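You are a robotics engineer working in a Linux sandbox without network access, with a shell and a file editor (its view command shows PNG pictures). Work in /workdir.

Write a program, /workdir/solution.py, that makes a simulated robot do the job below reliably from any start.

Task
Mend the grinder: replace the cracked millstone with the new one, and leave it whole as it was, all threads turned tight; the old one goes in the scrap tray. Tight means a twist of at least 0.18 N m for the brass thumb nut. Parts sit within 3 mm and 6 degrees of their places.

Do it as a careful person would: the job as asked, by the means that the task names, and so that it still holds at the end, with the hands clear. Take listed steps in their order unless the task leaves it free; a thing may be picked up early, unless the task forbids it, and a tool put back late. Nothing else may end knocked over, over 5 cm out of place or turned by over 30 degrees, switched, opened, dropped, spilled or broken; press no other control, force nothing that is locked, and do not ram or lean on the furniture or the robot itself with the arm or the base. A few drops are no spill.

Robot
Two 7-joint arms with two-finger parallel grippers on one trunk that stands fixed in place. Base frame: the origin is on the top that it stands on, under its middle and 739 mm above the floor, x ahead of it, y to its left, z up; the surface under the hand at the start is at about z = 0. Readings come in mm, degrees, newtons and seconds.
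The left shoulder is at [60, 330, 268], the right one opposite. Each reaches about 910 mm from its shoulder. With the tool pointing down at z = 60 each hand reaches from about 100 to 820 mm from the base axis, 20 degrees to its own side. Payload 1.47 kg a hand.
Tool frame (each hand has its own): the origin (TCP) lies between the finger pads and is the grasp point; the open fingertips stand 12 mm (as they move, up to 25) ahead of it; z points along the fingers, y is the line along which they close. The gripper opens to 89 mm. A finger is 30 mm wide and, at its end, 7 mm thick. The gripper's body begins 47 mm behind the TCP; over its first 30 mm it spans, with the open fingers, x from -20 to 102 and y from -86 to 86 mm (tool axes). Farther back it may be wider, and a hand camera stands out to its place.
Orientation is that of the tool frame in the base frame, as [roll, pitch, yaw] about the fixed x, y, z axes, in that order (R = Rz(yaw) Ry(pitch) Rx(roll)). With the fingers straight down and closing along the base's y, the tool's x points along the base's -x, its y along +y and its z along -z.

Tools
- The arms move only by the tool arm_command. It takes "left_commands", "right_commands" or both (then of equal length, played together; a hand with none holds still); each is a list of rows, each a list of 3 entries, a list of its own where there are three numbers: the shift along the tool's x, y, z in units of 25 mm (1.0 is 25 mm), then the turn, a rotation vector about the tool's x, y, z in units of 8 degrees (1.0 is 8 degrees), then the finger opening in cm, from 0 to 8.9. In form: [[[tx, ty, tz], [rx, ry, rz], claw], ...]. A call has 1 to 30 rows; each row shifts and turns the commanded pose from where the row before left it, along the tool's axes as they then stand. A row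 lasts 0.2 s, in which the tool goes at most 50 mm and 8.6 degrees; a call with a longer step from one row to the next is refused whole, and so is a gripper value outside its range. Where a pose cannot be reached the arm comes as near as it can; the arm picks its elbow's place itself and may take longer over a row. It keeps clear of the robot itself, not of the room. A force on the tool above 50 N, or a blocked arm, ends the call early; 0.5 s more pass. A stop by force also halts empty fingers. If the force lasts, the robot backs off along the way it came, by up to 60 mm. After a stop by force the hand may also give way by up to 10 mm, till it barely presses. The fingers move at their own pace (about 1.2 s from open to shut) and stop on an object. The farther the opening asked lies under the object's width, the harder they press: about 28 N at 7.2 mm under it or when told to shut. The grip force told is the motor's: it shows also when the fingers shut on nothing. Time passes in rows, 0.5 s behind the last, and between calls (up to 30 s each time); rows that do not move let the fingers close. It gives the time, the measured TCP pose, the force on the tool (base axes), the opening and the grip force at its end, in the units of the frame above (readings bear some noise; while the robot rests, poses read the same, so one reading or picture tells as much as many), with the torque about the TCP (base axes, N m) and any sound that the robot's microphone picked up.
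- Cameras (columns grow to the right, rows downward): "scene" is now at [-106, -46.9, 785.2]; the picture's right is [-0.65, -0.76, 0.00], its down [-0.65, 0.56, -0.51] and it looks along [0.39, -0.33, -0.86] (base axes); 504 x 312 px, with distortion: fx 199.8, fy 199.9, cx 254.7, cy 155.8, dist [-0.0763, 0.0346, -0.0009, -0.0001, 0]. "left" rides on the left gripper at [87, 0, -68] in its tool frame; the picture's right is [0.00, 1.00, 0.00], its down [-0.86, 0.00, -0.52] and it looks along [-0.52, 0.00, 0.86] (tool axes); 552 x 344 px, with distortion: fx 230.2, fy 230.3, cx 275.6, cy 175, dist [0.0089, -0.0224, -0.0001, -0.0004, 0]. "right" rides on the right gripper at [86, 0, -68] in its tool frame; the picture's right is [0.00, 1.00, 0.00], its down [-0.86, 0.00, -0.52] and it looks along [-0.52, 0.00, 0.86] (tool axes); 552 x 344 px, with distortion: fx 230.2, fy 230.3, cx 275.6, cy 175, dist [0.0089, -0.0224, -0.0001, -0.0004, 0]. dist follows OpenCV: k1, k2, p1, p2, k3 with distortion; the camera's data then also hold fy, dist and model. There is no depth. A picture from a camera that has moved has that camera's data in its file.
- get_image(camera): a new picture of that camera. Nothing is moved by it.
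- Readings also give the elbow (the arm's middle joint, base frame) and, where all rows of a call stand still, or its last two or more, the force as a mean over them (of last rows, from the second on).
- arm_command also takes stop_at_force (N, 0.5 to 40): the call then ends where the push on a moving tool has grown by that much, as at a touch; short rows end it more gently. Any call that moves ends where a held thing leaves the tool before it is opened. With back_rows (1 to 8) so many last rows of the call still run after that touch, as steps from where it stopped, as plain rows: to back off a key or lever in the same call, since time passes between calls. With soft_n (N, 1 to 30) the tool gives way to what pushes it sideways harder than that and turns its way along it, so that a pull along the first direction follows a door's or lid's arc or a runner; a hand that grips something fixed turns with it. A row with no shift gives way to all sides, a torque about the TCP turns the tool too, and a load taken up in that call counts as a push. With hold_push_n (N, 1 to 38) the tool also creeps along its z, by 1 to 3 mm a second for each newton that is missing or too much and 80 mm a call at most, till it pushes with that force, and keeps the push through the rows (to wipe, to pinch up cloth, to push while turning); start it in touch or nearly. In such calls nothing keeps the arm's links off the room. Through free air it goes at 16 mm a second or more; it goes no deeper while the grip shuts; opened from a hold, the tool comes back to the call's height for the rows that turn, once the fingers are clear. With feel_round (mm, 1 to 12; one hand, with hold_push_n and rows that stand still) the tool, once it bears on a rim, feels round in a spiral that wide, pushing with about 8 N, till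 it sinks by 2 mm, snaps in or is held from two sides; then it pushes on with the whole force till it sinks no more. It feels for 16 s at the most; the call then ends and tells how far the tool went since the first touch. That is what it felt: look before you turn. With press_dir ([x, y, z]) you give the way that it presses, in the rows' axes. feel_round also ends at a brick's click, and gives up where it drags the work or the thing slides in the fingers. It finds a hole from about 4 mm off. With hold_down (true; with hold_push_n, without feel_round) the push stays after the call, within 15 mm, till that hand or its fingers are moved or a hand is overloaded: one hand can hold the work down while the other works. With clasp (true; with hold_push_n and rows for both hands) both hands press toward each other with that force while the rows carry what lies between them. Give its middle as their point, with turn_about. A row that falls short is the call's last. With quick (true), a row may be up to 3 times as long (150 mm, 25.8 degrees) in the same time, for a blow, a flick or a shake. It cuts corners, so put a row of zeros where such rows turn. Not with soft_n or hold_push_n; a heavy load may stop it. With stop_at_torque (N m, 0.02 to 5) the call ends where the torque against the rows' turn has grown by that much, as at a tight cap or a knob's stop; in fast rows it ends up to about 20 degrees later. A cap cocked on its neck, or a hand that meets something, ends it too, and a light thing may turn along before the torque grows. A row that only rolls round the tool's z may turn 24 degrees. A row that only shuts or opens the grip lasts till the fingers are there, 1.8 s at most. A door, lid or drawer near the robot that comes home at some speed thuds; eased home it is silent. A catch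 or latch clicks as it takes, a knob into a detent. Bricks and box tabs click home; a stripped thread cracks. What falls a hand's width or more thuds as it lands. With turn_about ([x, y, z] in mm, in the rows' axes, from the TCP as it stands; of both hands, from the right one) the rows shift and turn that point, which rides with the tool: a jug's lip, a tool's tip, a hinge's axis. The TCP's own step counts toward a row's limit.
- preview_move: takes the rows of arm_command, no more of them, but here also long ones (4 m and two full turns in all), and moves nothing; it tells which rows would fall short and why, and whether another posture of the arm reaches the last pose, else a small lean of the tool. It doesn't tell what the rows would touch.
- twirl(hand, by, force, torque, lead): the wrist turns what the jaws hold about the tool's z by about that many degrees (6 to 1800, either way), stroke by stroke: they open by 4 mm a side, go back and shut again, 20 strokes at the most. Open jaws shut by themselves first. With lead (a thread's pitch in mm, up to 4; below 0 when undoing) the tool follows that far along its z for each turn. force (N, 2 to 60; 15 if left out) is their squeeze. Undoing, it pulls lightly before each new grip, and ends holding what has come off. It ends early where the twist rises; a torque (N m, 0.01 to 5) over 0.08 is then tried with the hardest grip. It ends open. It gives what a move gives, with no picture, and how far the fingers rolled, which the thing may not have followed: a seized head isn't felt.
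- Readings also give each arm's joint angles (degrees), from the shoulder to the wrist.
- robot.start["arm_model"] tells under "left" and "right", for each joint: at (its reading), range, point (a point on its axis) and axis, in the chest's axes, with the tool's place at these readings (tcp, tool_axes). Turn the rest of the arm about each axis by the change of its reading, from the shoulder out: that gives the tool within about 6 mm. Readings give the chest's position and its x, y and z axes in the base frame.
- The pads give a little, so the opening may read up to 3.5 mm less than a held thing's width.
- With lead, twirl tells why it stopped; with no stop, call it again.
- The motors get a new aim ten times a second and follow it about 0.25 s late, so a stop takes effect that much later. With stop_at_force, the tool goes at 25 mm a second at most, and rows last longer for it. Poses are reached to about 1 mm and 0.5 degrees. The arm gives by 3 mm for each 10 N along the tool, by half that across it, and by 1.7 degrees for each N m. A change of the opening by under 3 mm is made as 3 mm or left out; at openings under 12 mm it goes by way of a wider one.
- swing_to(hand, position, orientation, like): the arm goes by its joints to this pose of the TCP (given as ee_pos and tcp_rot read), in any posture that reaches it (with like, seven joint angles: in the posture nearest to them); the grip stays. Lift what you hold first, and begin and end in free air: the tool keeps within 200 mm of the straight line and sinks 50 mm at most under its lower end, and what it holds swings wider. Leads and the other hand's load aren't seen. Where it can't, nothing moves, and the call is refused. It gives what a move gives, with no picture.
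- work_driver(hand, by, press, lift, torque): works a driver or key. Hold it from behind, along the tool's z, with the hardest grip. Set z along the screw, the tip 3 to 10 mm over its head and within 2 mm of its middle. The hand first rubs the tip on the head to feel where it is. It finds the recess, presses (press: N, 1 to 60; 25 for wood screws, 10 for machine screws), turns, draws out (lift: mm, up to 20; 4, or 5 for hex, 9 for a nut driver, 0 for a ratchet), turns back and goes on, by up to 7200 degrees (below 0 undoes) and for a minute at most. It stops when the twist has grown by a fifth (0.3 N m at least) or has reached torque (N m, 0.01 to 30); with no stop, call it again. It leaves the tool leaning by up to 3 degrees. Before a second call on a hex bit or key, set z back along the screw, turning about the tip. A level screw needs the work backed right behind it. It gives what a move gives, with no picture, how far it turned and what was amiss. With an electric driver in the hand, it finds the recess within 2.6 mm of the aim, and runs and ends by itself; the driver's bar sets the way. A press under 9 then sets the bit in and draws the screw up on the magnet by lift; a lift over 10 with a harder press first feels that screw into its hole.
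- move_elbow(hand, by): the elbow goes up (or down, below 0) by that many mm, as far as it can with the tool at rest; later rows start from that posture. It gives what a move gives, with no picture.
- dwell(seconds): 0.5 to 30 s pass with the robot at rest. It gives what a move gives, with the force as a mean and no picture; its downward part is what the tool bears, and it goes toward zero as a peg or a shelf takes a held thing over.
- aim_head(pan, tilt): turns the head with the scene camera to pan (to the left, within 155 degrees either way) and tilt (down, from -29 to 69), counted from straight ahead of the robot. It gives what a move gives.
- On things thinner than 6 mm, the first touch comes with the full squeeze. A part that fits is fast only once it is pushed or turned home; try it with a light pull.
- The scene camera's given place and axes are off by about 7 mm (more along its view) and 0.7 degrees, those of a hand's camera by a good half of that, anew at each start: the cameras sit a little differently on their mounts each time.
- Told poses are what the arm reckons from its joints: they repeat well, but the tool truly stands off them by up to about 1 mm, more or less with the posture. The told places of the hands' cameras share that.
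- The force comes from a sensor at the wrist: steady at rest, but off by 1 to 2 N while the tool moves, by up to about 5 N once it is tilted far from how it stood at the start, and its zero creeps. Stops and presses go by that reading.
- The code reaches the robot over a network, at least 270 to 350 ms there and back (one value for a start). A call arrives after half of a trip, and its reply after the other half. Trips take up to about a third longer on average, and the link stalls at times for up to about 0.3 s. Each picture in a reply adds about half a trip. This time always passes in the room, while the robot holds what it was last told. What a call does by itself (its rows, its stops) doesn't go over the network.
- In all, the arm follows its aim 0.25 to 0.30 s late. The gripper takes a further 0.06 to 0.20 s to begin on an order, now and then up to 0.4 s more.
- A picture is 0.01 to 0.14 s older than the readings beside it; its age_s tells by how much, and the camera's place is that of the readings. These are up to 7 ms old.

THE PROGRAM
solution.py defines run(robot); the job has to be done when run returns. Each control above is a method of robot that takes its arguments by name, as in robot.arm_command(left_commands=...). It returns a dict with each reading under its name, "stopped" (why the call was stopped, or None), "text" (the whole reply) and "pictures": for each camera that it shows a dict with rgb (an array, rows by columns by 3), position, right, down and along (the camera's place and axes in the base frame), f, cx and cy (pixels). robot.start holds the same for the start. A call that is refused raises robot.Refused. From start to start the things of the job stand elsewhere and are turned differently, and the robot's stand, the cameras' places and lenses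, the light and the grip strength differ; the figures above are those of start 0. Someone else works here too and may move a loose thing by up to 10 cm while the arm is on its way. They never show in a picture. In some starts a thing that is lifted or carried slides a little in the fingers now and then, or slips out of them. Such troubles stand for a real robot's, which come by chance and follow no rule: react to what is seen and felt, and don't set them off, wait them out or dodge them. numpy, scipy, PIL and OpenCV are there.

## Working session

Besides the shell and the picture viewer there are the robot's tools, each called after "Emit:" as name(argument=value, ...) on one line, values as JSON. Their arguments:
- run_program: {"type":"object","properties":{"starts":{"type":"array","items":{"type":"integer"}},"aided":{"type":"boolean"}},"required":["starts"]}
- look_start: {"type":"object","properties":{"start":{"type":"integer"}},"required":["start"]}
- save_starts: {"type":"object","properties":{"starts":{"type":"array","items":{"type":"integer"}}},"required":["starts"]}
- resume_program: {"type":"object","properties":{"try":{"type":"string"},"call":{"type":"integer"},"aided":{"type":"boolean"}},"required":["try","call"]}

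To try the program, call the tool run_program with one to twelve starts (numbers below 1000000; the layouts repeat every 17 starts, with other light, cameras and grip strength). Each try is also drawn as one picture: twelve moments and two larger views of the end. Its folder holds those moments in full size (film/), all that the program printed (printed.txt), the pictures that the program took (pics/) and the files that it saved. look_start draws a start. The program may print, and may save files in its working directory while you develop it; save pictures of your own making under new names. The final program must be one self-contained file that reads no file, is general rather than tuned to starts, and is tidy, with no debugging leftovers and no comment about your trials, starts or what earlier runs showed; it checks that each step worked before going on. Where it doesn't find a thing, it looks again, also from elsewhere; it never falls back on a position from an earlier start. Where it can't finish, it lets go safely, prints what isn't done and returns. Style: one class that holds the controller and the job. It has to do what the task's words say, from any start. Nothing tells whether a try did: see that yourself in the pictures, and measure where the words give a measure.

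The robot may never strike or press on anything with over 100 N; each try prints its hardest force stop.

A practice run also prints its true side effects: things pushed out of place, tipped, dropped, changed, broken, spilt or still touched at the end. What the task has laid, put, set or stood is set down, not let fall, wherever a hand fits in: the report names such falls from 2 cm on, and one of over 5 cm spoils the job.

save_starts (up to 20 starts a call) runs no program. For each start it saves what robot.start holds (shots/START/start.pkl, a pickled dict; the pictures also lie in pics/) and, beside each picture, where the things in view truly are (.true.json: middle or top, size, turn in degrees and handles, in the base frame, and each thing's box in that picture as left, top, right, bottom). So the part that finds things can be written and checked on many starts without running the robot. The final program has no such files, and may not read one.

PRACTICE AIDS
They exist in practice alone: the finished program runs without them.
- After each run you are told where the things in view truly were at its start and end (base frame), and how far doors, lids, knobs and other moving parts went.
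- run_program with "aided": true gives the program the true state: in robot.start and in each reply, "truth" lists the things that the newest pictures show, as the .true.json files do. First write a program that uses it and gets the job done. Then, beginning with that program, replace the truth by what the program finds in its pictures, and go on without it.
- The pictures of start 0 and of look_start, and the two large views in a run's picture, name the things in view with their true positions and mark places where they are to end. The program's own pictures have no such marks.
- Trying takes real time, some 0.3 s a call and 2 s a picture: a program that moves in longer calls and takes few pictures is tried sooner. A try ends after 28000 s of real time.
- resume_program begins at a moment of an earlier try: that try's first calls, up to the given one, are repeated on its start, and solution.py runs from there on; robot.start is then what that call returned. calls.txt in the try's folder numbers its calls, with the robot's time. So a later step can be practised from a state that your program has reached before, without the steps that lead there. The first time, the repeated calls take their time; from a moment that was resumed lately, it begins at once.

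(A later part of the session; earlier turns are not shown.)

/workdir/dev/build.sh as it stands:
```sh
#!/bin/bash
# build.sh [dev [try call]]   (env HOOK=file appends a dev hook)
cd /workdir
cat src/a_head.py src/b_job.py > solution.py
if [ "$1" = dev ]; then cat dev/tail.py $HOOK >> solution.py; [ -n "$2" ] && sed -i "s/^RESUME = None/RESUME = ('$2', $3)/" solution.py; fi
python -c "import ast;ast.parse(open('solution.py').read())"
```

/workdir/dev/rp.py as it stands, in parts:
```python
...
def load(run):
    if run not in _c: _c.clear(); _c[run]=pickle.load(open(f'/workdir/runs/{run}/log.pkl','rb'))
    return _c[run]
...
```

Emit:
run_program(starts=[704,705,706,707,708,709,710,711,712,713,714,715])

```text
start 704: the program ran to its end; ended at 873 s after 358 calls; force stops 0; side effects: none; picture: runs/055_start704/film.png
truly, at the start (base frame, mm): new millstone middle [195.0, -338.0, 9.0], turned -61.0 degrees; stone cover middle [166.0, -159.0, 116.0], turned -45.0 degrees; grinder hopper middle [166.0, -159.0, 163.0], turned -45.0 degrees; grinder crank middle [193.0, -186.0, 219.0], turned -45.0 degrees; brass thumb nut middle [166.0, -159.0, 219.0], turned -45.0 degrees; scrap top [326.0, -490.0, 4.0], turned -29.0 degrees; grinder leaflet middle [507.0, -252.0, 133.0], turned -40.0 degrees; scrap tray middle [326.0, -490.0, 11.0], turned -29.0 degrees
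truly, at the end (base frame, mm): new millstone middle [166.0, -158.0, 94.0], turned -3.0 degrees; stone cover middle [166.0, -158.0, 116.0], turned -49.0 degrees; grinder hopper middle [166.0, -157.0, 163.0], turned -44.0 degrees; grinder crank middle [193.0, -185.0, 219.0], turned -45.0 degrees; brass thumb nut middle [166.0, -159.0, 219.0], turned 67.0 degrees; cracked millstone middle [327.0, -490.0, 13.0], turned -134.0 degrees; scrap top [326.0, -490.0, 4.0], turned -29.0 degrees
Trying again, as the runner stone slipped out of the fingers.
Trying again, as the runner stone slipped out of the fingers.

start 705: the program ran to its end; ended at 877 s after 356 calls; force stops 0; side effects: none; picture: runs/055_start705/film.png
truly, at the start (base frame, mm): new millstone middle [424.0, 77.0, 9.0], turned 84.0 degrees; grey runner stone middle [265.0, 131.0, 112.0], turned 45.0 degrees; stone cover middle [265.0, 131.0, 116.0], turned 45.0 degrees; grinder hopper middle [265.0, 131.0, 163.0], turned 45.0 degrees; grinder crank middle [292.0, 157.0, 219.0], turned 45.0 degrees; brass thumb nut middle [265.0, 131.0, 219.0], turned 45.0 degrees; scrap top [528.0, 283.0, 4.0], turned 66.0 degrees; grinder leaflet middle [350.0, 543.0, 133.0], turned 60.0 degrees; grinder base middle [265.0, 131.0, 109.0], turned 45.0 degrees
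truly, at the end (base frame, mm): grey runner stone middle [266.0, 130.0, 112.0], turned 36.0 degrees; stone cover middle [266.0, 129.0, 116.0], turned 42.0 degrees; grinder hopper middle [266.0, 128.0, 163.0], turned 14.0 degrees; grinder crank middle [292.0, 157.0, 219.0], turned 45.0 degrees; brass thumb nut middle [266.0, 130.0, 219.0], turned 133.0 degrees; cracked millstone middle [527.0, 283.0, 13.0], turned 48.0 degrees; scrap top [528.0, 283.0, 4.0], turned 66.0 degrees
Trying again, as the hopper slipped out of the fingers.
Trying again, as the cover slipped out of the fingers.

start 706: the program ran to its end; ended at 911 s after 372 calls; force stops 0; side effects: none; picture: runs/055_start706/film.png
truly, at the start (base frame, mm): new millstone middle [300.0, -195.0, 9.0], turned 137.0 degrees; stone cover middle [201.0, -124.0, 116.0], turned -45.0 degrees; grinder hopper middle [201.0, -124.0, 163.0], turned -45.0 degrees; grinder crank middle [228.0, -150.0, 219.0], turned -45.0 degrees; brass thumb nut middle [201.0, -124.0, 219.0], turned -45.0 degrees; scrap top [363.0, -355.0, 4.0], turned -147.0 degrees; scrap tray middle [363.0, -355.0, 11.0], turned -147.0 degrees; grinder leaflet middle [576.0, -202.0, 133.0], turned -32.0 degrees; grinder base middle [201.0, -124.0, 109.0], turned -45.0 degrees
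truly, at the end (base frame, mm): new millstone middle [202.0, -122.0, 94.0], turned -148.0 degrees; stone cover middle [201.0, -123.0, 116.0], turned -49.0 degrees; grinder hopper middle [202.0, -122.0, 163.0], turned 40.0 degrees; grinder crank middle [228.0, -149.0, 219.0], turned -45.0 degrees; brass thumb nut middle [202.0, -123.0, 219.0], turned 64.0 degrees; cracked millstone middle [367.0, -353.0, 13.0], turned -101.0 degrees; scrap top [363.0, -355.0, 4.0], turned -147.0 degrees
Trying again, as the right hand touched something on its way down.
Trying again, as the new millstone isn't where it was.

start 707: the program ran to its end; ended at 803 s after 338 calls; force stops 0; side effects: none; picture: runs/055_start707/film.png
truly, at the start (base frame, mm): new millstone middle [247.0, -355.0, 9.0], turned -19.0 degrees; grey runner stone middle [237.0, -159.0, 112.0], turned -45.0 degrees; stone cover middle [237.0, -159.0, 116.0], turned -45.0 degrees; grinder hopper middle [237.0, -159.0, 163.0], turned -45.0 degrees; grinder crank middle [263.0, -186.0, 219.0], turned -45.0 degrees; brass thumb nut middle [237.0, -159.0, 219.0], turned -45.0 degrees; scrap top [535.0, -384.0, 4.0], turned -43.0 degrees; grinder base middle [237.0, -159.0, 109.0], turned -45.0 degrees
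truly, at the end (base frame, mm): new millstone middle [238.0, -159.0, 94.0], turned 35.0 degrees; stone cover middle [238.0, -159.0, 116.0], turned -54.0 degrees; grinder hopper middle [238.0, -159.0, 163.0], turned -43.0 degrees; grinder crank middle [264.0, -185.0, 219.0], turned -45.0 degrees; brass thumb nut middle [237.0, -159.0, 219.0], turned 67.0 degrees; cracked millstone middle [533.0, -382.0, 13.0], turned -129.0 degrees; scrap top [535.0, -384.0, 4.0], turned -43.0 degrees

start 708: the program ran to its end; ended at 950 s after 385 calls; force stops 0; side effects: none; picture: runs/055_start708/film.png
truly, at the start (base frame, mm): new millstone middle [161.0, -21.0, 9.0], turned -91.0 degrees; grey runner stone middle [205.0, 120.0, 112.0], turned -90.0 degrees; stone cover middle [205.0, 120.0, 116.0], turned -90.0 degrees; grinder hopper middle [205.0, 120.0, 163.0], turned -90.0 degrees; grinder crank middle [205.0, 82.0, 219.0], turned -90.0 degrees; brass thumb nut middle [205.0, 120.0, 219.0], turned -90.0 degrees; scrap top [281.0, -206.0, 4.0], turned -94.0 degrees; grinder leaflet middle [537.0, -118.0, 133.0], turned -99.0 degrees
truly, at the end (base frame, mm): grey runner stone middle [206.0, 121.0, 112.0], turned -57.0 degrees; stone cover middle [204.0, 120.0, 116.0], turned -61.0 degrees; grinder hopper middle [204.0, 120.0, 163.0], turned 104.0 degrees; grinder crank middle [205.0, 83.0, 219.0], turned -91.0 degrees; brass thumb nut middle [205.0, 120.0, 219.0], turned 31.0 degrees; cracked millstone middle [281.0, -206.0, 13.0], turned 95.0 degrees; scrap top [281.0, -206.0, 4.0], turned -94.0 degrees
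Trying again, as the hopper slipped out of the fingers.
Trying again, as the cracked millstone slipped out of the fingers.

start 709: the program ran to its end; ended at 897 s after 377 calls; force stops 0; side effects: none; picture: runs/055_start709/film.png
truly, at the start (base frame, mm): new millstone middle [147.0, 29.0, 9.0], turned 1.0 degrees; grey runner stone middle [155.0, 170.0, 112.0], turned -90.0 degrees; stone cover middle [155.0, 170.0, 116.0], turned -90.0 degrees; grinder hopper middle [155.0, 170.0, 163.0], turned -90.0 degrees; grinder crank middle [155.0, 132.0, 219.0], turned -90.0 degrees; brass thumb nut middle [155.0, 170.0, 219.0], turned -90.0 degrees; scrap top [8.0, -147.0, 4.0], turned -108.0 degrees; grinder leaflet middle [515.0, -77.0, 133.0], turned -91.0 degrees; grinder base middle [155.0, 170.0, 109.0], turned -90.0 degrees
truly, at the end (base frame, mm): grey runner stone middle [155.0, 170.0, 112.0], turned -59.0 degrees; stone cover middle [155.0, 169.0, 116.0], turned -86.0 degrees; grinder hopper middle [155.0, 169.0, 163.0], turned -83.0 degrees; grinder crank middle [155.0, 132.0, 219.0], turned -91.0 degrees; brass thumb nut middle [155.0, 170.0, 219.0], turned 22.0 degrees; cracked millstone middle [5.0, -148.0, 13.0], turned -51.0 degrees; scrap top [8.0, -147.0, 4.0], turned -108.0 degrees
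Trying again, as the cover isn't where it was.
Trying again, as the cover doesn't go into its seat.

start 710: the program ran to its end; ended at 840 s after 341 calls; force stops 0; side effects: none; picture: runs/055_start710/film.png
truly, at the start (base frame, mm): new millstone middle [267.0, -45.0, 9.0], turned -120.0 degrees; grey runner stone middle [205.0, 120.0, 112.0], turned -90.0 degrees; stone cover middle [205.0, 120.0, 116.0], turned -90.0 degrees; grinder hopper middle [205.0, 120.0, 163.0], turned -90.0 degrees; grinder crank middle [205.0, 82.0, 219.0], turned -90.0 degrees; brass thumb nut middle [205.0, 120.0, 219.0], turned -90.0 degrees; scrap top [167.0, -194.0, 4.0], turned -70.0 degrees; grinder leaflet middle [535.0, -81.0, 133.0], turned -92.0 degrees; grinder base middle [205.0, 120.0, 109.0], turned -90.0 degrees
truly, at the end (base frame, mm): grey runner stone middle [206.0, 119.0, 112.0], turned -60.0 degrees; stone cover middle [206.0, 120.0, 116.0], turned -60.0 degrees; grinder hopper middle [207.0, 120.0, 163.0], turned -58.0 degrees; grinder crank middle [205.0, 83.0, 219.0], turned -91.0 degrees; brass thumb nut middle [205.0, 120.0, 219.0], turned 29.0 degrees; cracked millstone middle [170.0, -192.0, 13.0], turned -75.0 degrees; scrap top [167.0, -194.0, 4.0], turned -70.0 degrees

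start 711: the program ran to its end; ended at 880 s after 346 calls; force stops 0; side effects: none; picture: runs/055_start711/film.png
truly, at the start (base frame, mm): new millstone middle [343.0, -182.0, 9.0], turned 113.0 degrees; grey runner stone middle [201.0, -124.0, 112.0], turned -45.0 degrees; stone cover middle [201.0, -124.0, 116.0], turned -45.0 degrees; grinder hopper middle [201.0, -124.0, 163.0], turned -45.0 degrees; grinder crank middle [228.0, -150.0, 219.0], turned -45.0 degrees; brass thumb nut middle [201.0, -124.0, 219.0], turned -45.0 degrees; scrap top [422.0, -416.0, 4.0], turned -21.0 degrees; scrap tray middle [422.0, -416.0, 11.0], turned -21.0 degrees
truly, at the end (base frame, mm): new millstone middle [203.0, -125.0, 94.0], turned -151.0 degrees; stone cover middle [202.0, -126.0, 116.0], turned -46.0 degrees; grinder hopper middle [203.0, -126.0, 163.0], turned -34.0 degrees; grinder crank middle [228.0, -151.0, 219.0], turned -45.0 degrees; brass thumb nut middle [201.0, -125.0, 219.0], turned 38.0 degrees; cracked millstone middle [422.0, -417.0, 13.0], turned -111.0 degrees; scrap top [422.0, -416.0, 4.0], turned -21.0 degrees

start 712: the program ran to its end; ended at 896 s after 352 calls; force stops 0; side effects: none; picture: runs/055_start712/film.png
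truly, at the start (base frame, mm): new millstone middle [214.0, -239.0, 9.0], turned 153.0 degrees; grey runner stone middle [166.0, -88.0, 112.0], turned -45.0 degrees; stone cover middle [166.0, -88.0, 116.0], turned -45.0 degrees; grinder hopper middle [166.0, -88.0, 163.0], turned -45.0 degrees; grinder crank middle [193.0, -115.0, 219.0], turned -45.0 degrees; brass thumb nut middle [166.0, -88.0, 219.0], turned -45.0 degrees; scrap top [392.0, -384.0, 4.0], turned -27.0 degrees; scrap tray middle [392.0, -384.0, 11.0], turned -27.0 degrees; grinder leaflet middle [592.0, -247.0, 133.0], turned -42.0 degrees
truly, at the end (base frame, mm): new millstone middle [167.0, -88.0, 94.0], turned -111.0 degrees; stone cover middle [166.0, -88.0, 116.0], turned -37.0 degrees; grinder hopper middle [166.0, -88.0, 163.0], turned -40.0 degrees; grinder crank middle [193.0, -115.0, 219.0], turned -46.0 degrees; brass thumb nut middle [166.0, -88.0, 219.0], turned 75.0 degrees; cracked millstone middle [394.0, -384.0, 13.0], turned -131.0 degrees; scrap top [392.0, -384.0, 4.0], turned -27.0 degrees

start 713: the program ran to its end; ended at 1008 s after 420 calls; force stops 0; side effects: none; picture: runs/055_start713/film.png
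truly, at the start (base frame, mm): new millstone middle [202.0, 16.0, 9.0], turned -159.0 degrees; stone cover middle [155.0, 170.0, 116.0], turned -90.0 degrees; grinder hopper middle [155.0, 170.0, 163.0], turned -90.0 degrees; grinder crank middle [155.0, 132.0, 219.0], turned -90.0 degrees; brass thumb nut middle [155.0, 170.0, 219.0], turned -90.0 degrees; scrap top [80.0, -170.0, 4.0], turned -85.0 degrees; grinder leaflet middle [500.0, -70.0, 133.0], turned -98.0 degrees
truly, at the end (base frame, mm): grey runner stone middle [155.0, 170.0, 112.0], turned -90.0 degrees; stone cover middle [155.0, 170.0, 116.0], turned -55.0 degrees; grinder hopper middle [156.0, 170.0, 163.0], turned -45.0 degrees; grinder crank middle [155.0, 133.0, 219.0], turned -91.0 degrees; brass thumb nut middle [155.0, 170.0, 219.0], turned 27.0 degrees; cracked millstone middle [78.0, -171.0, 13.0], turned -24.0 degrees; scrap top [80.0, -170.0, 4.0], turned -85.0 degrees
Trying again, as the tray has been moved.
Trying again, as the cover doesn't go into its seat.
Trying again, as the hopper slipped out of the fingers.
Trying again, as the crank isn't where it was.

start 714: the program ran to its end; ended at 860 s after 347 calls; force stops 0; side effects: none; picture: runs/055_start714/film.png
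truly, at the start (base frame, mm): new millstone middle [309.0, -299.0, 9.0], turned 163.0 degrees; stone cover middle [201.0, -194.0, 116.0], turned -45.0 degrees; grinder hopper middle [201.0, -194.0, 163.0], turned -45.0 degrees; grinder crank middle [228.0, -221.0, 219.0], turned -45.0 degrees; brass thumb nut middle [201.0, -194.0, 219.0], turned -45.0 degrees; scrap top [393.0, -468.0, 4.0], turned 135.0 degrees; grinder base middle [201.0, -194.0, 109.0], turned -45.0 degrees; grinder leaflet middle [614.0, -279.0, 133.0], turned -48.0 degrees
truly, at the end (base frame, mm): new millstone middle [202.0, -193.0, 94.0], turned -144.0 degrees; stone cover middle [202.0, -193.0, 116.0], turned -45.0 degrees; grinder hopper middle [203.0, -192.0, 163.0], turned -42.0 degrees; grinder crank middle [228.0, -221.0, 219.0], turned -45.0 degrees; brass thumb nut middle [201.0, -194.0, 219.0], turned 67.0 degrees; cracked millstone middle [394.0, -468.0, 13.0], turned -108.0 degrees; scrap top [393.0, -468.0, 4.0], turned 135.0 degrees
Trying again, as the runner stone isn't where it was.

start 715: the program ran to its end; ended at 820 s after 347 calls; force stops 0; side effects: none; picture: runs/055_start715/film.png
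truly, at the start (base frame, mm): new millstone middle [279.0, -9.0, 9.0], turned -13.0 degrees; grey runner stone middle [205.0, 120.0, 112.0], turned -90.0 degrees; stone cover middle [205.0, 120.0, 116.0], turned -90.0 degrees; grinder hopper middle [205.0, 120.0, 163.0], turned -90.0 degrees; grinder crank middle [205.0, 82.0, 219.0], turned -90.0 degrees; brass thumb nut middle [205.0, 120.0, 219.0], turned -90.0 degrees; scrap top [186.0, -175.0, 4.0], turned -106.0 degrees; grinder leaflet middle [545.0, -140.0, 133.0], turned -102.0 degrees
truly, at the end (base frame, mm): grey runner stone middle [205.0, 119.0, 112.0], turned -49.0 degrees; stone cover middle [205.0, 120.0, 116.0], turned -40.0 degrees; grinder hopper middle [205.0, 119.0, 163.0], turned -76.0 degrees; grinder crank middle [205.0, 83.0, 219.0], turned -91.0 degrees; brass thumb nut middle [205.0, 120.0, 219.0], turned 31.0 degrees; cracked millstone middle [185.0, -176.0, 13.0], turned -119.0 degrees; scrap top [186.0, -175.0, 4.0], turned -106.0 degrees
```

```bash
cd /workdir && md5sum solution.py bak/v3i/solution.py && export OMP_NUM_THREADS=1 OPENBLAS_NUM_THREADS=1 && cat dev/stones.py && python dev/stones.py 055 && ls -la view/b.png && grep -L "Stopped" runs/055_start*/printed.txt | wc -l
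```

```text
a3f0b2527bf8cd43911b2c46aab9c7d1  solution.py
a3f0b2527bf8cd43911b2c46aab9c7d1  bak/v3i/solution.py
# montage: for each run, the last close view of the lower stone and of the runner on the spindle (turned upright)
import sys,glob,json,numpy as np,cv2
tiles=[]
for d in sorted(glob.glob('/workdir/runs/'+sys.argv[1]+'_*')):
    P=[]
    for f in sorted(glob.glob(d+'/pics/*_[lr]*.json'),key=lambda f:int(f.split('/')[-1].split('_')[0])):
        j=json.load(open(f)); R=np.transpose([j['right'],j['down'],j['along']]); P.append((f,np.array(j['position']),R,j))
    axis=None
    for f,p,R,j in P[::-1]:
        if 300<p[2]<400: axis=p+R@[0,0,1]*0; tool=p+R@np.array([0,86.5*.857-68*.515,86.5*.515+68*.857]); axis=tool[:2]; break
    last=-1
    for lo,hi in ((155,172),(172,186)):
        c=[(f,p,R,j) for f,p,R,j in P for t in [p+R@np.array([0,86.5*.857-68*.515,86.5*.515+68*.857])] if np.hypot(*(t[:2]-axis))<14 and lo<t[2]<hi]
        num=lambda x:int(x[0].split('/')[-1].split('_')[0]); pick=c[-1] if lo==155 else [x for x in c if num(x)>last][0]; last=num(pick); f,p,R,j=pick; q=(np.r_[axis,105]-p)@R; u,v=int(j['f']*q[0]/q[2]+j['cx']),int(j['f']*q[1]/q[2]+j['cy'])
        im=cv2.copyMakeBorder(cv2.imread(f[:-4]+'png'),100,100,100,100,0)[v+100-70:v+100+70,u+100-80:u+100+80][::-1,::-1].copy()
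        cv2.putText(im,d[-3:],(2,12),0,0.45,(255,255,255),1); tiles.append(im)
while len(tiles)%8: tiles.append(tiles[0]*0)
cv2.imwrite('/workdir/view/b.png',np.vstack([np.hstack(tiles[i:i+8]) for i in range(0,len(tiles),8)]))
-rw-r--r-- 1 agent agent 809727 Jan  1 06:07 view/b.png
12
```

View /workdir/view/b.png

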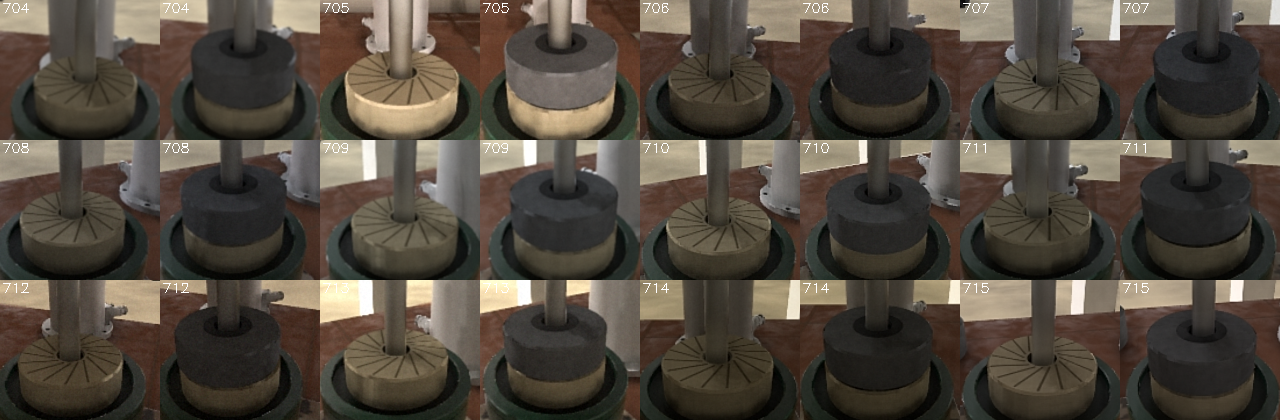

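```bash
cd /workdir && ls runs/055_start709 && head -c 1500 runs/055_start709/calls.txt && echo && wc runs/055_start709/calls.txt && cat runs/055_start709/printed.txt && cat dev/z49.py
```

```text
calls.txt
film
film.png
pics
printed.txt
solution.py
1 3.9 s swing_to
2 7.3 s swing_to
3 7.6 s get_image
4 8.3 s get_image
5 9.0 s get_image
6 24.4 s arm_command
7 24.6 s get_image
8 25.2 s get_image
9 25.8 s get_image
10 30.8 s arm_command
11 32.7 s move_elbow
12 33.0 s get_image
13 37.5 s arm_command
14 38.9 s move_elbow
15 39.2 s get_image
16 42.9 s arm_command
17 49.3 s twirl
18 51.6 s arm_command
19 52.7 s arm_command
20 54.3 s arm_command
21 57.3 s arm_command
22 59.2 s arm_command
23 60.6 s arm_command
24 62.0 s arm_command
25 64.7 s arm_command
26 65.8 s arm_command
27 67.2 s arm_command
28 70.1 s arm_command
29 72.0 s arm_command
30 73.7 s arm_command
31 75.1 s arm_command
32 77.9 s arm_command
33 79.0 s arm_command
34 80.4 s arm_command
35 83.5 s arm_command
36 85.3 s arm_command
37 87.1 s arm_command
38 88.6 s arm_command
39 91.2 s arm_command
40 92.3 s arm_command
41 94.0 s arm_command
42 96.8 s arm_command
43 98.6 s arm_command
44 100.3 s arm_command
45 101.7 s arm_command
46 104.5 s arm_command
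47 105.6 s arm_command
48 107.0 s arm_command
49 109.8 s arm_command
50 111.7 s arm_command
51 112.9 s arm_command
52 114.4 s arm_command
53 117.1 s arm_command
54 118.2 s arm_command
55 119.8 s arm_command
56 122.7 s arm_command
57 124.6 s arm_command
58 125.7 s arm_command
59 127.2 s arm_command
60 130.0 s arm_command
61 131.0 s arm_command
62 132.7 s arm_command
63 135.5 s arm_command
64 137.0 s arm_command
65 138.4 s arm_command
66 139.9 s arm_command
67 142.6 s arm_command
68 143.6 s arm_command
69 145.3 s arm_command

 377 1508 8745 runs/055_start709/calls.txt
Trying again, as the cover isn't where it was.
Trying again, as the cover doesn't go into its seat.
# montage of an unaided run's hand pictures from one number on, cropped round the fingers
import sys,glob,cv2,numpy as np
run,a,b=sys.argv[1],int(sys.argv[2]),int(sys.argv[3]); T=[]
for f in sorted(glob.glob(f'/workdir/runs/{run}/pics/*_[lr]*.png'),key=lambda f:int(f.split('/')[-1].split('_')[0])):
    n=int(f.split('/')[-1].split('_')[0])
    if a<=n<=b:
        im=cv2.imread(f)[90:300,166:386][::-1,::-1].copy(); im=(255*(im/255)**0.7).astype(np.uint8); cv2.putText(im,str(n),(2,14),0,0.5,(0,255,255),1); T.append(im)
while len(T)%6: T.append(T[0]*0)
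cv2.imwrite('/workdir/view/b.png',np.vstack([np.hstack(T[i:i+6]) for i in range(0,len(T),6)]))
```

View /workdir/runs/055_start713/film.png

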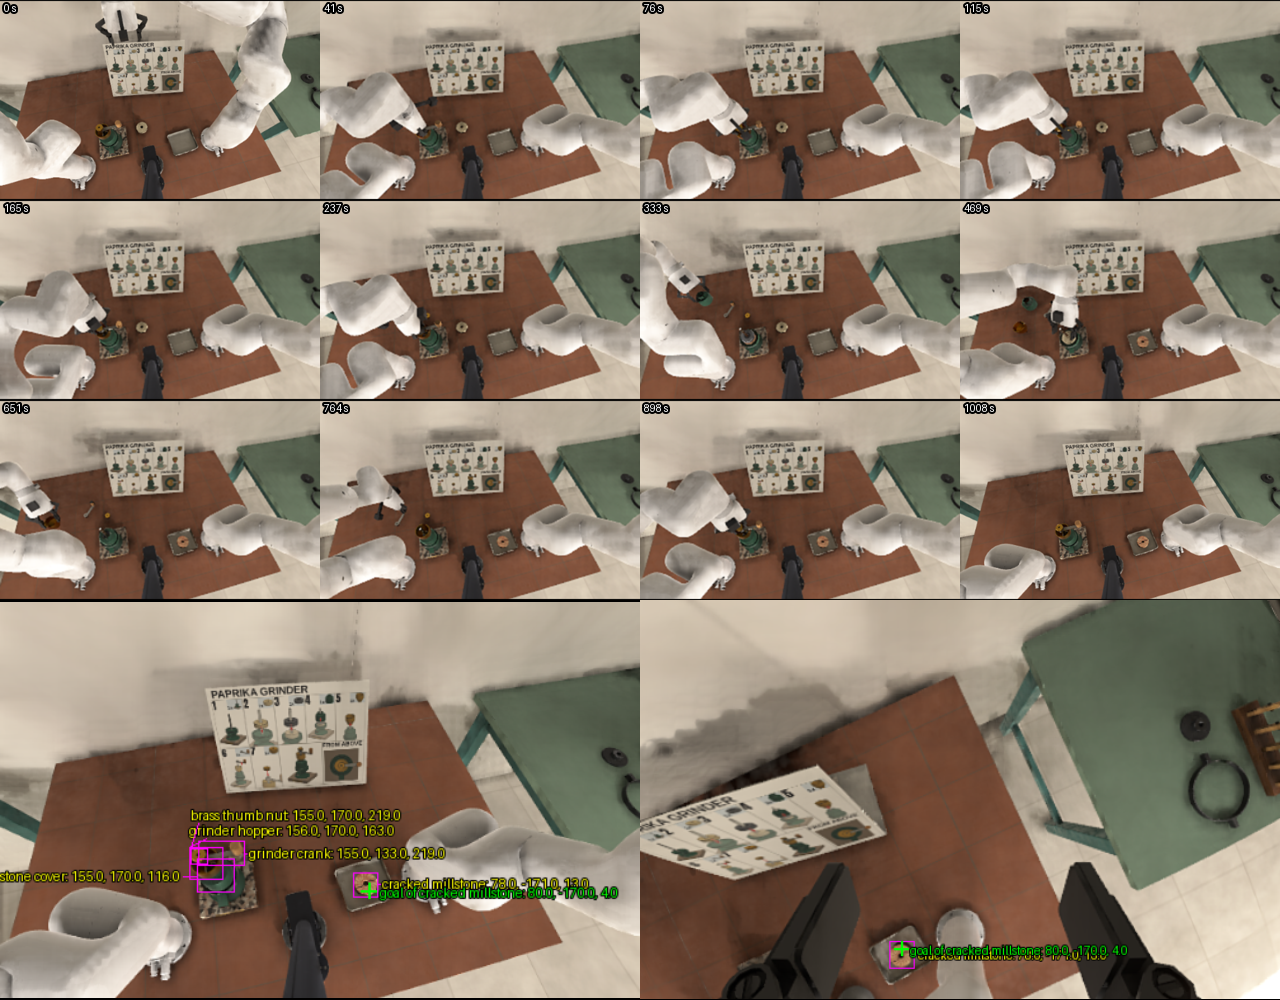

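```bash
cd /workdir && dev/build.sh dev && cat dev/lf.sh dev/z20.py && cat dev/tail.py | head -90
```

```text
#!/bin/bash
W=175 /workdir/dev/lg.sh "$@" | sed -E 's/yaw [-0-9.]+ tilt 0.0 //; s/ [0-9.]+s$//; s/ Tz [-0-9.]+//; s/ cmd / /; s/: the force on the tool cha.*/ force/; s/ ty [-0-9.]+ tilt 0 / /; s/.match.: /m/; s/.fit.: /f/'
import glob,re,sys,collections
S=collections.defaultdict(list)
for d in sorted(sum([glob.glob('/workdir/runs/'+a+'*') for a in sys.argv[1:]],[])):
    cur=None
    for l in open(d+'/log.txt'):
        m=re.match(r'\s*> feel_in (.*)',l)
        if m: cur=m.group(1).strip(); S[cur].append(0); continue
        if cur and not l.startswith('    '): cur=None
        if cur and 'stop_at_force=2 ' in l: S[cur][-1]+=1
for k,v in S.items(): print(k,len(v),sorted(collections.Counter(v).items()))


# ---------------------------------------------------------------- DEV ONLY
import pickle, traceback, time, copy
np.set_printoptions(precision=1, suppress=True, linewidth=220)
RESUME = None


class Proxy:
    def __init__(s, robot, replay=None):
        s.r = robot; s.Refused = robot.Refused; s.start = replay[0][2] if replay else robot.start
        s.log = [('start', {}, s.start)]; s.replay = replay or []; s.f = open('log.txt', 'w'); s.depth = 0
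        s.truth = {}; s.ctx = []; s.pics = 0; s.note(s.start); s.t = 0

    def note(s, rep):
        for x in rep.get('truth', []) or []: s.truth[x['name']] = x

    def w(s, *a):
        print('  ' * s.depth + ' '.join(str(x) for x in a), file=s.f, flush=True)

    def __getattr__(s, name):
        def f(**kw):
            n = len(s.log)
            if n < len(s.replay):
                nm, k0, rep = s.replay[n]
                assert nm == name, (n, nm, name)
                if isinstance(rep, str):
                    s.log.append((name, kw, rep)); raise s.Refused(rep)
            else:
                try: rep = getattr(s.r, name)(**kw)
                except s.Refused as e:
                    s.log.append((name, kw, str(e))); s.w(f'#{n}', name, 'REFUSED', e); raise
            s.log.append((name, kw, rep)); s.note(rep)
            h = kw.get('hand') or ('left' if 'left_commands' in kw else 'right')
            if name == 'get_image': s.w(f'#{n} pic', kw['camera']); return rep
            s.t = rep['time_s']
            opts = {k: (len(v) if k.endswith('commands') else v) for k, v in kw.items() if k not in ('hand', 'position', 'orientation', 'like')}
            R = Rotation.from_euler('xyz', rep[h + '_tcp_rot'], degrees=True).as_matrix()
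            yl = np.array([wrap(heading(R[:, 1]) + 90), np.degrees(np.arctan2(-R[2, 0], -R[2, 2])), np.degrees(np.arcsin(R[2, 1]))])
            s.w(f'#{n} {s.t:.0f}s', name.replace('arm_command', 'cmd'), h[0], ' '.join(f'{k.replace("left_commands", "n").replace("right_commands", "n")}={v}' for k, v in opts.items()), np.array(rep[h + '_ee_pos']), yl,
                'F', np.array(rep[h + '_ft_force']), 'Tz', rep[h + '_ft_torque'][2], 'op', rep[h + '_opening'], 'STOP ' + rep['stopped'][:(60 if name == 'arm_command' else 300)] if rep['stopped'] else '')
            extra = [l for l in rep['text'].split('\n') if l and not l.startswith(('left_', 'right_', 'chest', 'head', 'time_s', 'truth', 'stopped', 'Stopped'))]
            if extra and (name != 'arm_command' or 'sound' in ' '.join(extra) or 'feel_round' in kw): s.w('    ', ' | '.join(extra)[:400])
            return rep
        return f


TRUE = dict(base='grinder base', tray='scrap', nut='brass thumb nut')


def true_pose(P, name):
    t = P.truth.get(TRUE.get(name, name)) or next((v for k, v in P.truth.items() if name in k), None)
    if not t: return None
    if name == 'tray': return np.r_[t['top'][:2], 0], t['yaw'], 0
    return np.array(t['centre']) - [0, 0, t['size'][2] / 2], t['yaw'], t.get('tilt')


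def versus(P, name, pose, job, hand=None):
    t = true_pose(P, name)
    text = f'{name} at {pose[0]} yaw {heading(pose[1][:, 0]):.1f} tilt {tilt_of(pose):.1f}'
    if t is None: return text
    centre = pose[0] + pose[1] @ [37.5, 0, 20] - 20 * UP if name == 'crank' else pose[0]
    if name not in ('base', 'tray', 'crank'):
        half = middle_of(name)[2]; centre = pose[0] + half * (pose[1][:, 2] - UP)
    d = (centre - t[0]) @ turn(job.stance(hand or job.busy)[3] * UP)
    return text + f' ERR {d} true yaw {t[1]} tilt {t[2]}'


def snapshot(job):
    d = copy.deepcopy({k: v for k, v in vars(job).items() if k not in ('robot', 'room', 'arms', 'state')})
    d['state'] = {k: v for k, v in job.state.items() if k.startswith(('left', 'right'))}
    return d


def restore(job, P):
    old = pickle.load(open(f'/workdir/runs/{RESUME[0]}/log.pkl', 'rb')); L = old['log']
    P.ctx = [c for c in old['ctx'] if c['call'] <= RESUME[1]]; keep = list(P.ctx)
    S = [n for n, e in enumerate(L) if e[0] == 'get_image' and e[1]['camera'] == 'scene'][:2]; views = []
    for n in range(1, S[-1] + 1):
        if isinstance(L[n][2], dict): job.state.update(L[n][2])
        if any(0 <= s - n < 3 for s in S): P.log = L[:n]; views.append(job.look(L[n][1]['camera']))
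    job.places = [c for c in keep if c['fn'] == 'find'][2]['after']['places']; job.map_room(views)
    d = copy.deepcopy(keep[-1]['after']); job.state.update(d.pop('state')); vars(job).update(d)
    for e in L[:RESUME[1] + 1]:
        if isinstance(e[2], dict): P.note(e[2]); job.state.update({k: v for k, v in e[2].items() if k != 'pictures'})
    P.log = L[:RESUME[1] + 1]; P.ctx = keep
    job.scrapped = OLD in job.places and apart(job.places[OLD][0], job.tray_floor()) < 20
    GrinderJob.get_ready = lambda job: None
```

Emit:
run_program(starts=[709,713], aided=true)

```text
start 709: the program ran to its end; ended at 815 s after 341 calls; force stops 0; side effects: none; picture: runs/056_start709/film.png
truly, at the start (base frame, mm): new millstone middle [147.0, 29.0, 9.0], turned 1.0 degrees; grey runner stone middle [155.0, 170.0, 112.0], turned -90.0 degrees; stone cover middle [155.0, 170.0, 116.0], turned -90.0 degrees; grinder hopper middle [155.0, 170.0, 163.0], turned -90.0 degrees; grinder crank middle [155.0, 132.0, 219.0], turned -90.0 degrees; brass thumb nut middle [155.0, 170.0, 219.0], turned -90.0 degrees; scrap top [8.0, -147.0, 4.0], turned -108.0 degrees; grinder leaflet middle [515.0, -77.0, 133.0], turned -91.0 degrees; grinder base middle [155.0, 170.0, 109.0], turned -90.0 degrees
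truly, at the end (base frame, mm): grey runner stone middle [156.0, 169.0, 112.0], turned -59.0 degrees; stone cover middle [155.0, 170.0, 116.0], turned -91.0 degrees; grinder hopper middle [156.0, 170.0, 163.0], turned -65.0 degrees; grinder crank middle [156.0, 132.0, 219.0], turned -90.0 degrees; brass thumb nut middle [155.0, 170.0, 219.0], turned 39.0 degrees; cracked millstone middle [5.0, -148.0, 13.0], turned -52.0 degrees; scrap top [8.0, -147.0, 4.0], turned -108.0 degrees
calls 342 time 815.3 cpu 34 tight True

start 713: the program ran to its end; ended at 880 s after 359 calls; force stops 0; side effects: none; picture: runs/056_start713/film.png
truly, at the start (base frame, mm): new millstone middle [202.0, 16.0, 9.0], turned -159.0 degrees; stone cover middle [155.0, 170.0, 116.0], turned -90.0 degrees; grinder hopper middle [155.0, 170.0, 163.0], turned -90.0 degrees; grinder crank middle [155.0, 132.0, 219.0], turned -90.0 degrees; brass thumb nut middle [155.0, 170.0, 219.0], turned -90.0 degrees; scrap top [80.0, -170.0, 4.0], turned -85.0 degrees; grinder leaflet middle [500.0, -70.0, 133.0], turned -98.0 degrees
truly, at the end (base frame, mm): grey runner stone middle [156.0, 170.0, 112.0], turned -87.0 degrees; stone cover middle [156.0, 170.0, 116.0], turned -59.0 degrees; grinder hopper middle [157.0, 169.0, 163.0], turned -56.0 degrees; grinder crank middle [155.0, 133.0, 219.0], turned -90.0 degrees; brass thumb nut middle [155.0, 170.0, 219.0], turned 39.0 degrees; cracked millstone middle [78.0, -171.0, 13.0], turned -30.0 degrees; scrap top [80.0, -170.0, 4.0], turned -85.0 degrees
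Trying again, as the cracked millstone slipped out of the fingers.
Trying again, as the tray has been moved.
calls 360 time 880.2 cpu 36 tight True #174 cracked slipped out of fingers|#191 tray has been moved
```

```bash
cd /workdir && dev/build.sh && md5sum solution.py bak/v3i/solution.py && export OMP_NUM_THREADS=1 OPENBLAS_NUM_THREADS=1 && python dev/z20.py 056 && for s in 709 713; do echo == $s; n=$(grep -n "> put_on cover\|> put_on.*cover" runs/056_start$s/log.txt | head -1 | cut -d: -f1); sed -n "${n},+34p" runs/056_start$s/log.txt | cut -c1-190; done
```

```text
a3f0b2527bf8cd43911b2c46aab9c7d1  solution.py
a3f0b2527bf8cd43911b2c46aab9c7d1  bak/v3i/solution.py
new millstone 2 [(2, 2)]
runner stone 2 [(2, 2)]
cover 2 [(1, 2)]
hopper 2 [(1, 1), (2, 1)]
crank 2 [(1, 2)]
nut 2 [(1, 2)]
== 709
> put_on cover
  #216 521s cmd l n=22 [155.9 169.1 281.8] [-29.5  38.3   0. ] F [-0.2 -0.4 -2.5] Tz -0.04 op 70.3 
  #217 pic left
  = locate_load cover at [154.  170.8 232.5] yaw -29.4 tilt 1.1 ERR [-1.4  0.8  0.5] true yaw -91.0 tilt 0 {'s': 0.85, 'f': 0.77} off [30.3 -0.1 39.3] lean 37.8 0.1s
  = locate_base base at [154.5 171.2  -0.3] yaw -90.0 tilt 0.0 ERR [-1.1  0.8 -0.3] true yaw -90.0 tilt 0 {'s': 0.72, 'f': 0.57}  0.1s
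  #218 527s cmd l n=22 stop_at_force=4.0 [157.4 169.4 178.2] [-29.5  37.7   0. ] F [-0.2 -0.2 -3.2] Tz -0.03 op 70.3 
  #219 pic left
  = locate_load cover at [155.9 170.5 129.3] yaw -29.4 tilt 0.0 ERR [-1.6  0.6  0.3] true yaw -91.0 tilt 0 {'s': 0.8, 'f': 0.68} off [30.4 -0.1 39.1] lean 37.5 0.1s
  = locate_base base at [153.5 170.8  -0.8] yaw -89.7 tilt 0.0 ERR [-1.7 -0.1 -0.8] true yaw -90.0 tilt 0 {'s': 0.73, 'f': 0.7}  0.2s
  > feel_in cover
    #220 533s cmd l n=27 stop_at_force=2 [154.  170.2 135.1] [-29.4  37.3  -0.2] F [ 0.  -0.4 -2.5] Tz -0.02 op 70.3 STOP stopped in row 22 (left hand): the force on the tool changed
  #221 534s cmd l n=1 [154.  170.2 135.1] [-29.4  37.3  -0.2] F [-0.4 -0.4 -0.1] Tz -0.05 op 85.0 
  #222 537s cmd l n=10 stop_at_force=12 [154.6 170.3 180.6] [-29.4  37.6   0.1] F [-0.4 -0.3 -0.3] Tz -0.04 op 88.9 
  #223 pic left
  = locate_base base at [154.  170.6   0.2] yaw -89.8 tilt 0.0 ERR [-1.1  0.1  0.2] true yaw -90.0 tilt 0 {'s': 0.77, 'f': 0.52}  0.2s
  = locate_top cover at [153.4 171.   85.2] yaw -89.8 tilt 0.0 ERR [-1.1  0.6  0.2] true yaw -91.0 tilt 0 {'s': 0.84, 'f': 0.83}  0.1s
  #224 543s cmd l n=21 stop_at_force=12 [153.1 170.7 282.4] [-29.4  37.5   0.2] F [-0.5 -0.2  0. ] Tz -0.04 op 88.9 
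> pick hopper 
  > choose_grip hopper 
  = grip left [308.9 309.2  58.9   0.   38. ] 40 22
  > choose_grip hopper 
  = grip left [308.9 309.2  58.9   0.   38. ] 40 22
  #225 546s cmd l n=9 [310.9 309.4 128.2] [ 0.2 38.  -0.1] F [ 0.1 -0.4  0.2] Tz -0.03 op 78.0 
  #226 pic left
  = locate hopper at [308.9 309.3   0. ] yaw 25.4 tilt 0.0 ERR [-1.1  1.3 -0. ] true yaw -35.0 tilt 0 {'s': 0.92, 'f': 0.92}  0.0s
  #227 550s cmd l n=15 stop_at_force=4.0 [311.  308.1  59.6] [-0.3 37.8 -0.2] F [-0.2 -0.2 -0.1] Tz 0.0 op 78.0 
  #228 pic left
  = locate hopper at [308.4 309.3   0. ] yaw 25.4 tilt 0.0 ERR [-1.6  1.3 -0. ] true yaw -35.0 tilt 0 {'s': 0.86, 'f': 0.7}  0.0s
  #229 553s cmd l n=1 [311.  308.1  59.9] [-0.3 37.8 -0.2] F [-0.1 -0.3  0.3] Tz 0.0 op 57.7 
  #230 557s cmd l n=14 stop_at_force=12 [311.2 308.2 128.5] [-0.3 37.8 -0.2] F [-0.1 -0.1 -0.9] Tz 0.0 op 57.7 
> put_on hopper
  #231 561s cmd l n=16 [156.9 170.  293.2] [-29.4  37.9   0. ] F [-0.4 -0.3 -1.1] Tz -0.05 op 57.7 
  #232 pic left
  = locate_load hopper at [155.6 171.1 234.2] yaw -29.4 tilt 1.2 ERR [-1.2  0.8  0.2] true yaw -64.0 tilt 0 {'s': 0.83, 'f': 0.73} off [36.7  0.  47.3] lean 38.4 0.1s
  = locate_base base at [154.1 170.2   0.1] yaw -89.8 tilt 0.0 ERR [-0.8 -0.2  0.1] true yaw -90.0 tilt 0 {'s': 0.68, 'f': 0.58}  0.2s
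== 713
> put_on cover
  #234 576s cmd l n=23 [156.4 168.4 283.1] [-29.8  38.4  -0.1] F [ 0.1  0.  -3.1] Tz 0.02 op 70.3 
  #235 pic left
  = locate_load cover at [153.9 168.9 234. ] yaw -29.8 tilt 0.9 ERR [-1.4 -1.2  0. ] true yaw -59.0 tilt 0 {'s': 0.85, 'f': 0.81} off [30.1 -0.1 39.3] lean 37.9 0.1s
  = locate_base base at [153.9 169.4   0.4] yaw -90.1 tilt 0.0 ERR [-0.7 -1.1  0.4] true yaw -90.0 tilt 0 {'s': 0.71, 'f': 0.71}  0.1s
  #236 582s cmd l n=22 stop_at_force=4.0 [157.8 169.3 179.1] [-30.2  37.9   0.2] F [ 0.2 -0.1 -2.9] Tz 0.0 op 70.3 
  #237 pic left
  = locate_load cover at [155.5 169.1 129.9] yaw -30.2 tilt 0.0 ERR [-0.8 -1.3 -0.1] true yaw -59.0 tilt 0 {'s': 0.82, 'f': 0.78} off [30.2 -0.2 39.2] lean 37.9 0.1s
  = locate_base base at [154.  168.5  -0.2] yaw -90.1 tilt 0.0 ERR [-0.1 -1.8 -0.2] true yaw -90.0 tilt 0 {'s': 0.72, 'f': 0.7}  0.2s
  > feel_in cover
    #238 588s cmd l n=27 stop_at_force=2 [155.9 169.4 134.6] [-29.7  38.   -0.2] F [ 0.2 -0.1 -2.9] Tz 0.02 op 70.3 STOP stopped in row 24 (left hand): the force on the tool changed
  #239 590s cmd l n=1 [156.6 168.  135. ] [-29.7  38.   -0.2] F [ 0.4  0.  -0.4] Tz 0.03 op 85.1 
  #240 593s cmd l n=10 stop_at_force=12 [155.7 169.2 180. ] [-29.7  37.8   0.2] F [ 0.4  0.  -0.3] Tz 0.02 op 88.9 
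  #241 pic left
  = locate_base base at [154.  168.5  -0. ] yaw -89.8 tilt 0.0 ERR [-0.1 -1.8 -0. ] true yaw -90.0 tilt 0 {'s': 0.73, 'f': 0.61}  0.2s
  = locate_top cover at [154.7 168.4  85. ] yaw -89.8 tilt 0.0 ERR [-0.3 -2.  -0. ] true yaw -59.0 tilt 0 {'s': 0.86, 'f': 0.84}  0.1s
  #242 599s cmd l n=21 stop_at_force=12 [155.5 168.6 283.3] [-29.8  37.8  -0.2] F [ 0.4  0.1 -0.4] Tz 0.04 op 88.9 
> pick hopper 
  > choose_grip hopper 
  = grip left [279.1 430.1  58.9  20.   38. ] 40 22
  > choose_grip hopper 
  = grip left [279.1 430.1  58.9  20.   38. ] 40 22
  #243 603s cmd l n=12 [282.  429.2 127.7] [20.  38.1 -0.2] F [ 0.3 -0.2  0. ] Tz -0.01 op 77.9 
  #244 pic left
  = locate hopper at [279.3 429.8   0. ] yaw 54.8 tilt 0.0 ERR [-1.7  0.3  0. ] true yaw -6.0 tilt 0 {'s': 0.88, 'f': 0.93}  0.0s
  #245 607s cmd l n=15 stop_at_force=4.0 [281.6 430.6  60.2] [20.  37.8  0.1] F [ 0.4 -0.2  0.1] Tz -0.02 op 77.9 
  #246 pic left
  = locate hopper at [278.6 429.7   0. ] yaw 54.8 tilt 0.0 ERR [-2.3  0.5  0. ] true yaw -6.0 tilt 0 {'s': 0.88, 'f': 0.73}  0.0s
  #247 611s cmd l n=1 [280.9 431.8  59.1] [19.9 37.7  0.2] F [ 0.6 -0.6  0.1] Tz -0.01 op 57.8 
  #248 615s cmd l n=14 stop_at_force=12 [281.2 431.3 128.6] [20.  37.7  0.2] F [ 0.3 -0.5 -1.1] Tz -0.04 op 57.8 
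> put_on hopper
  #249 620s cmd l n=19 [157.  168.7 292.5] [-30.1  38.   -0. ] F [ 0.5  0.3 -1.2] Tz 0.06 op 57.8 
  #250 pic left
  = locate_load hopper at [155.1 168.8 233.4] yaw -29.9 tilt 0.0 ERR [-1.6 -1.2  0.4] true yaw -55.0 tilt 0 {'s': 0.87, 'f': 0.81} off [36.1 -0.2 46.8] lean 38.3 0.1s
  = locate_base base at [154.5 169.4   0.2] yaw -89.8 tilt 0.0 ERR [-0.2 -0.8  0.2] true yaw -90.0 tilt 0 {'s': 0.66, 'f': 0.71}  0.2s
```

```bash
cd /workdir && for s in 709 713; do echo == $s; awk '{d=$2-p; p=$2; if ($1>=215 && $1<=300) printf "%s:%s(%.1f) ", $1, substr($4,1,3), d}' runs/055_start$s/calls.txt; echo; ls runs/055_start$s/pics/*.png | wc -l; done
```

```text
== 709
215:get(0.2) 216:arm(5.0) 217:get(0.3) 218:arm(1.4) 219:arm(2.2) 220:arm(3.8) 221:arm(5.2) 222:get(0.3) 223:arm(5.8) 224:get(0.3) 225:arm(4.6) 226:arm(1.0) 227:arm(2.1) 228:arm(1.1) 229:arm(1.5) 230:arm(1.0) 231:arm(1.9) 232:arm(1.0) 233:arm(2.9) 234:arm(1.1) 235:arm(2.1) 236:arm(1.1) 237:arm(1.5) 238:arm(1.0) 239:arm(3.0) 240:arm(1.3) 241:arm(1.8) 242:arm(1.1) 243:arm(1.8) 244:arm(1.0) 245:arm(1.6) 246:arm(1.1) 247:arm(1.6) 248:arm(1.0) 249:arm(6.5) 250:arm(1.5) 251:get(0.3) 252:arm(5.7) 253:get(0.3) 254:arm(6.0) 255:arm(1.5) 256:arm(2.8) 257:get(0.3) 258:arm(5.4) 259:arm(4.3) 260:mov(1.3) 261:get(0.3) 262:arm(4.4) 263:get(0.3) 264:arm(3.3) 265:arm(3.7) 266:arm(4.4) 267:get(0.3) 268:arm(3.6) 269:get(0.3) 270:arm(6.0) 271:arm(1.5) 272:arm(2.9) 273:get(0.3) 274:arm(3.6) 275:arm(6.7) 276:get(0.3) 277:arm(4.3) 278:get(0.3) 279:arm(1.9) 280:arm(3.9) 281:arm(3.9) 282:mov(1.6) 283:get(0.3) 284:arm(6.8) 285:arm(1.4) 286:arm(2.9) 287:get(0.2) 288:arm(1.7) 289:arm(5.2) 290:mov(1.4) 291:get(0.3) 292:arm(4.4) 293:get(0.3) 294:arm(1.9) 295:arm(3.9) 296:arm(4.1) 297:get(0.4) 298:arm(5.0) 299:arm(2.7) 300:arm(1.3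) 
64
== 713
215:arm(4.8) 216:arm(3.7) 217:get(0.3) 218:arm(4.4) 219:get(0.4) 220:arm(1.3) 221:arm(2.3) 222:arm(3.7) 223:arm(5.7) 224:get(0.3) 225:arm(5.7) 226:get(0.3) 227:arm(4.4) 228:arm(1.0) 229:arm(2.8) 230:arm(1.2) 231:arm(2.8) 232:arm(1.1) 233:arm(2.6) 234:arm(1.1) 235:arm(2.6) 236:arm(1.1) 237:arm(2.6) 238:arm(1.1) 239:arm(2.5) 240:arm(1.1) 241:arm(2.6) 242:arm(1.1) 243:arm(2.7) 244:arm(1.1) 245:arm(2.4) 246:arm(1.1) 247:arm(2.6) 248:arm(1.1) 249:arm(2.7) 250:arm(1.1) 251:arm(6.5) 252:arm(1.5) 253:get(0.3) 254:arm(5.8) 255:get(0.3) 256:arm(5.1) 257:arm(1.3) 258:arm(2.6) 259:arm(1.1) 260:arm(4.1) 261:arm(1.5) 262:arm(2.9) 263:get(0.3) 264:arm(5.5) 265:arm(4.4) 266:get(0.4) 267:arm(4.4) 268:get(0.4) 269:arm(2.5) 270:arm(4.5) 271:arm(2.8) 272:arm(2.1) 273:arm(3.1) 274:get(0.4) 275:arm(9.4) 276:get(0.3) 277:arm(4.8) 278:get(0.4) 279:arm(2.5) 280:arm(3.9) 281:arm(6.3) 282:get(0.4) 283:arm(2.8) 284:arm(3.6) 285:arm(1.5) 286:arm(3.7) 287:get(0.3) 288:arm(5.9) 289:get(0.3) 290:arm(4.6) 291:get(0.3) 292:arm(2.9) 293:arm(3.7) 294:arm(4.0) 295:get(0.3) 296:arm(3.7) 297:get(0.3) 298:arm(4.2) 299:arm(1.0) 300:arm(2.4) 
72
```

```bash
cd /workdir && export OMP_NUM_THREADS=1 OPENBLAS_NUM_THREADS=1 && cat > dev/z60.py <<'EOF'
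# pictures of an unaided run at given call numbers, cropped round the load
import sys,glob,json,cv2,numpy as np
T=[]
for spec in sys.argv[1:]:
    run,calls=spec.split(':'); calls=[int(c) for c in calls.split(',')]
    gets=[int(l.split()[0]) for l in open(f'/workdir/runs/{run}/calls.txt') if 'get_image' in l]
    F=sorted(glob.glob(f'/workdir/runs/{run}/pics/*.png'),key=lambda f:int(f.split('/')[-1].split('_')[0]))
    F=F[len(F)-len(gets):]
    for c in calls:
        f=F[gets.index(c)]; j=json.load(open(f[:-3]+'json')); R=np.transpose([j['right'],j['down'],j['along']])
        print(run,c,f.split('/')[-1],np.round(np.array(j['position'])+R@np.array([0,86.5*.857-68*.515,86.5*.515+68*.857]),1))
        im=cv2.imread(f)[60:300,166:386][::-1,::-1].copy(); im=(255*(im/255)**0.6).astype(np.uint8); im=cv2.resize(im,None,fx=1.5,fy=1.5,interpolation=cv2.INTER_CUBIC)
        cv2.putText(im,run[-3:]+' #'+str(c),(2,16),0,0.55,(0,255,255),1); T.append(im)
while len(T)%4: T.append(T[0]*0)
cv2.imwrite('/workdir/view/b.png',np.vstack([np.hstack(T[i:i+4]) for i in range(0,len(T),4)]))
EOF
python dev/z60.py 055_start709:222,224,251,253 055_start713:224,226,253,255
```

```text
055_start709 222 264_left.png [154.  169.4 282.5]
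055_start709 224 266_left.png [154.4 170.5 178.4]
055_start709 251 295_left.png [153.6 170.2 283.1]
055_start709 253 297_left.png [154.6 171.2 180.4]
055_start713 224 266_left.png [153.7 167.8 281.4]
055_start713 226 268_left.png [155.5 168.4 179.3]
055_start713 253 297_left.png [153.4 168.3 282. ]
055_start713 255 299_left.png [154.8 167.7 179. ]
```

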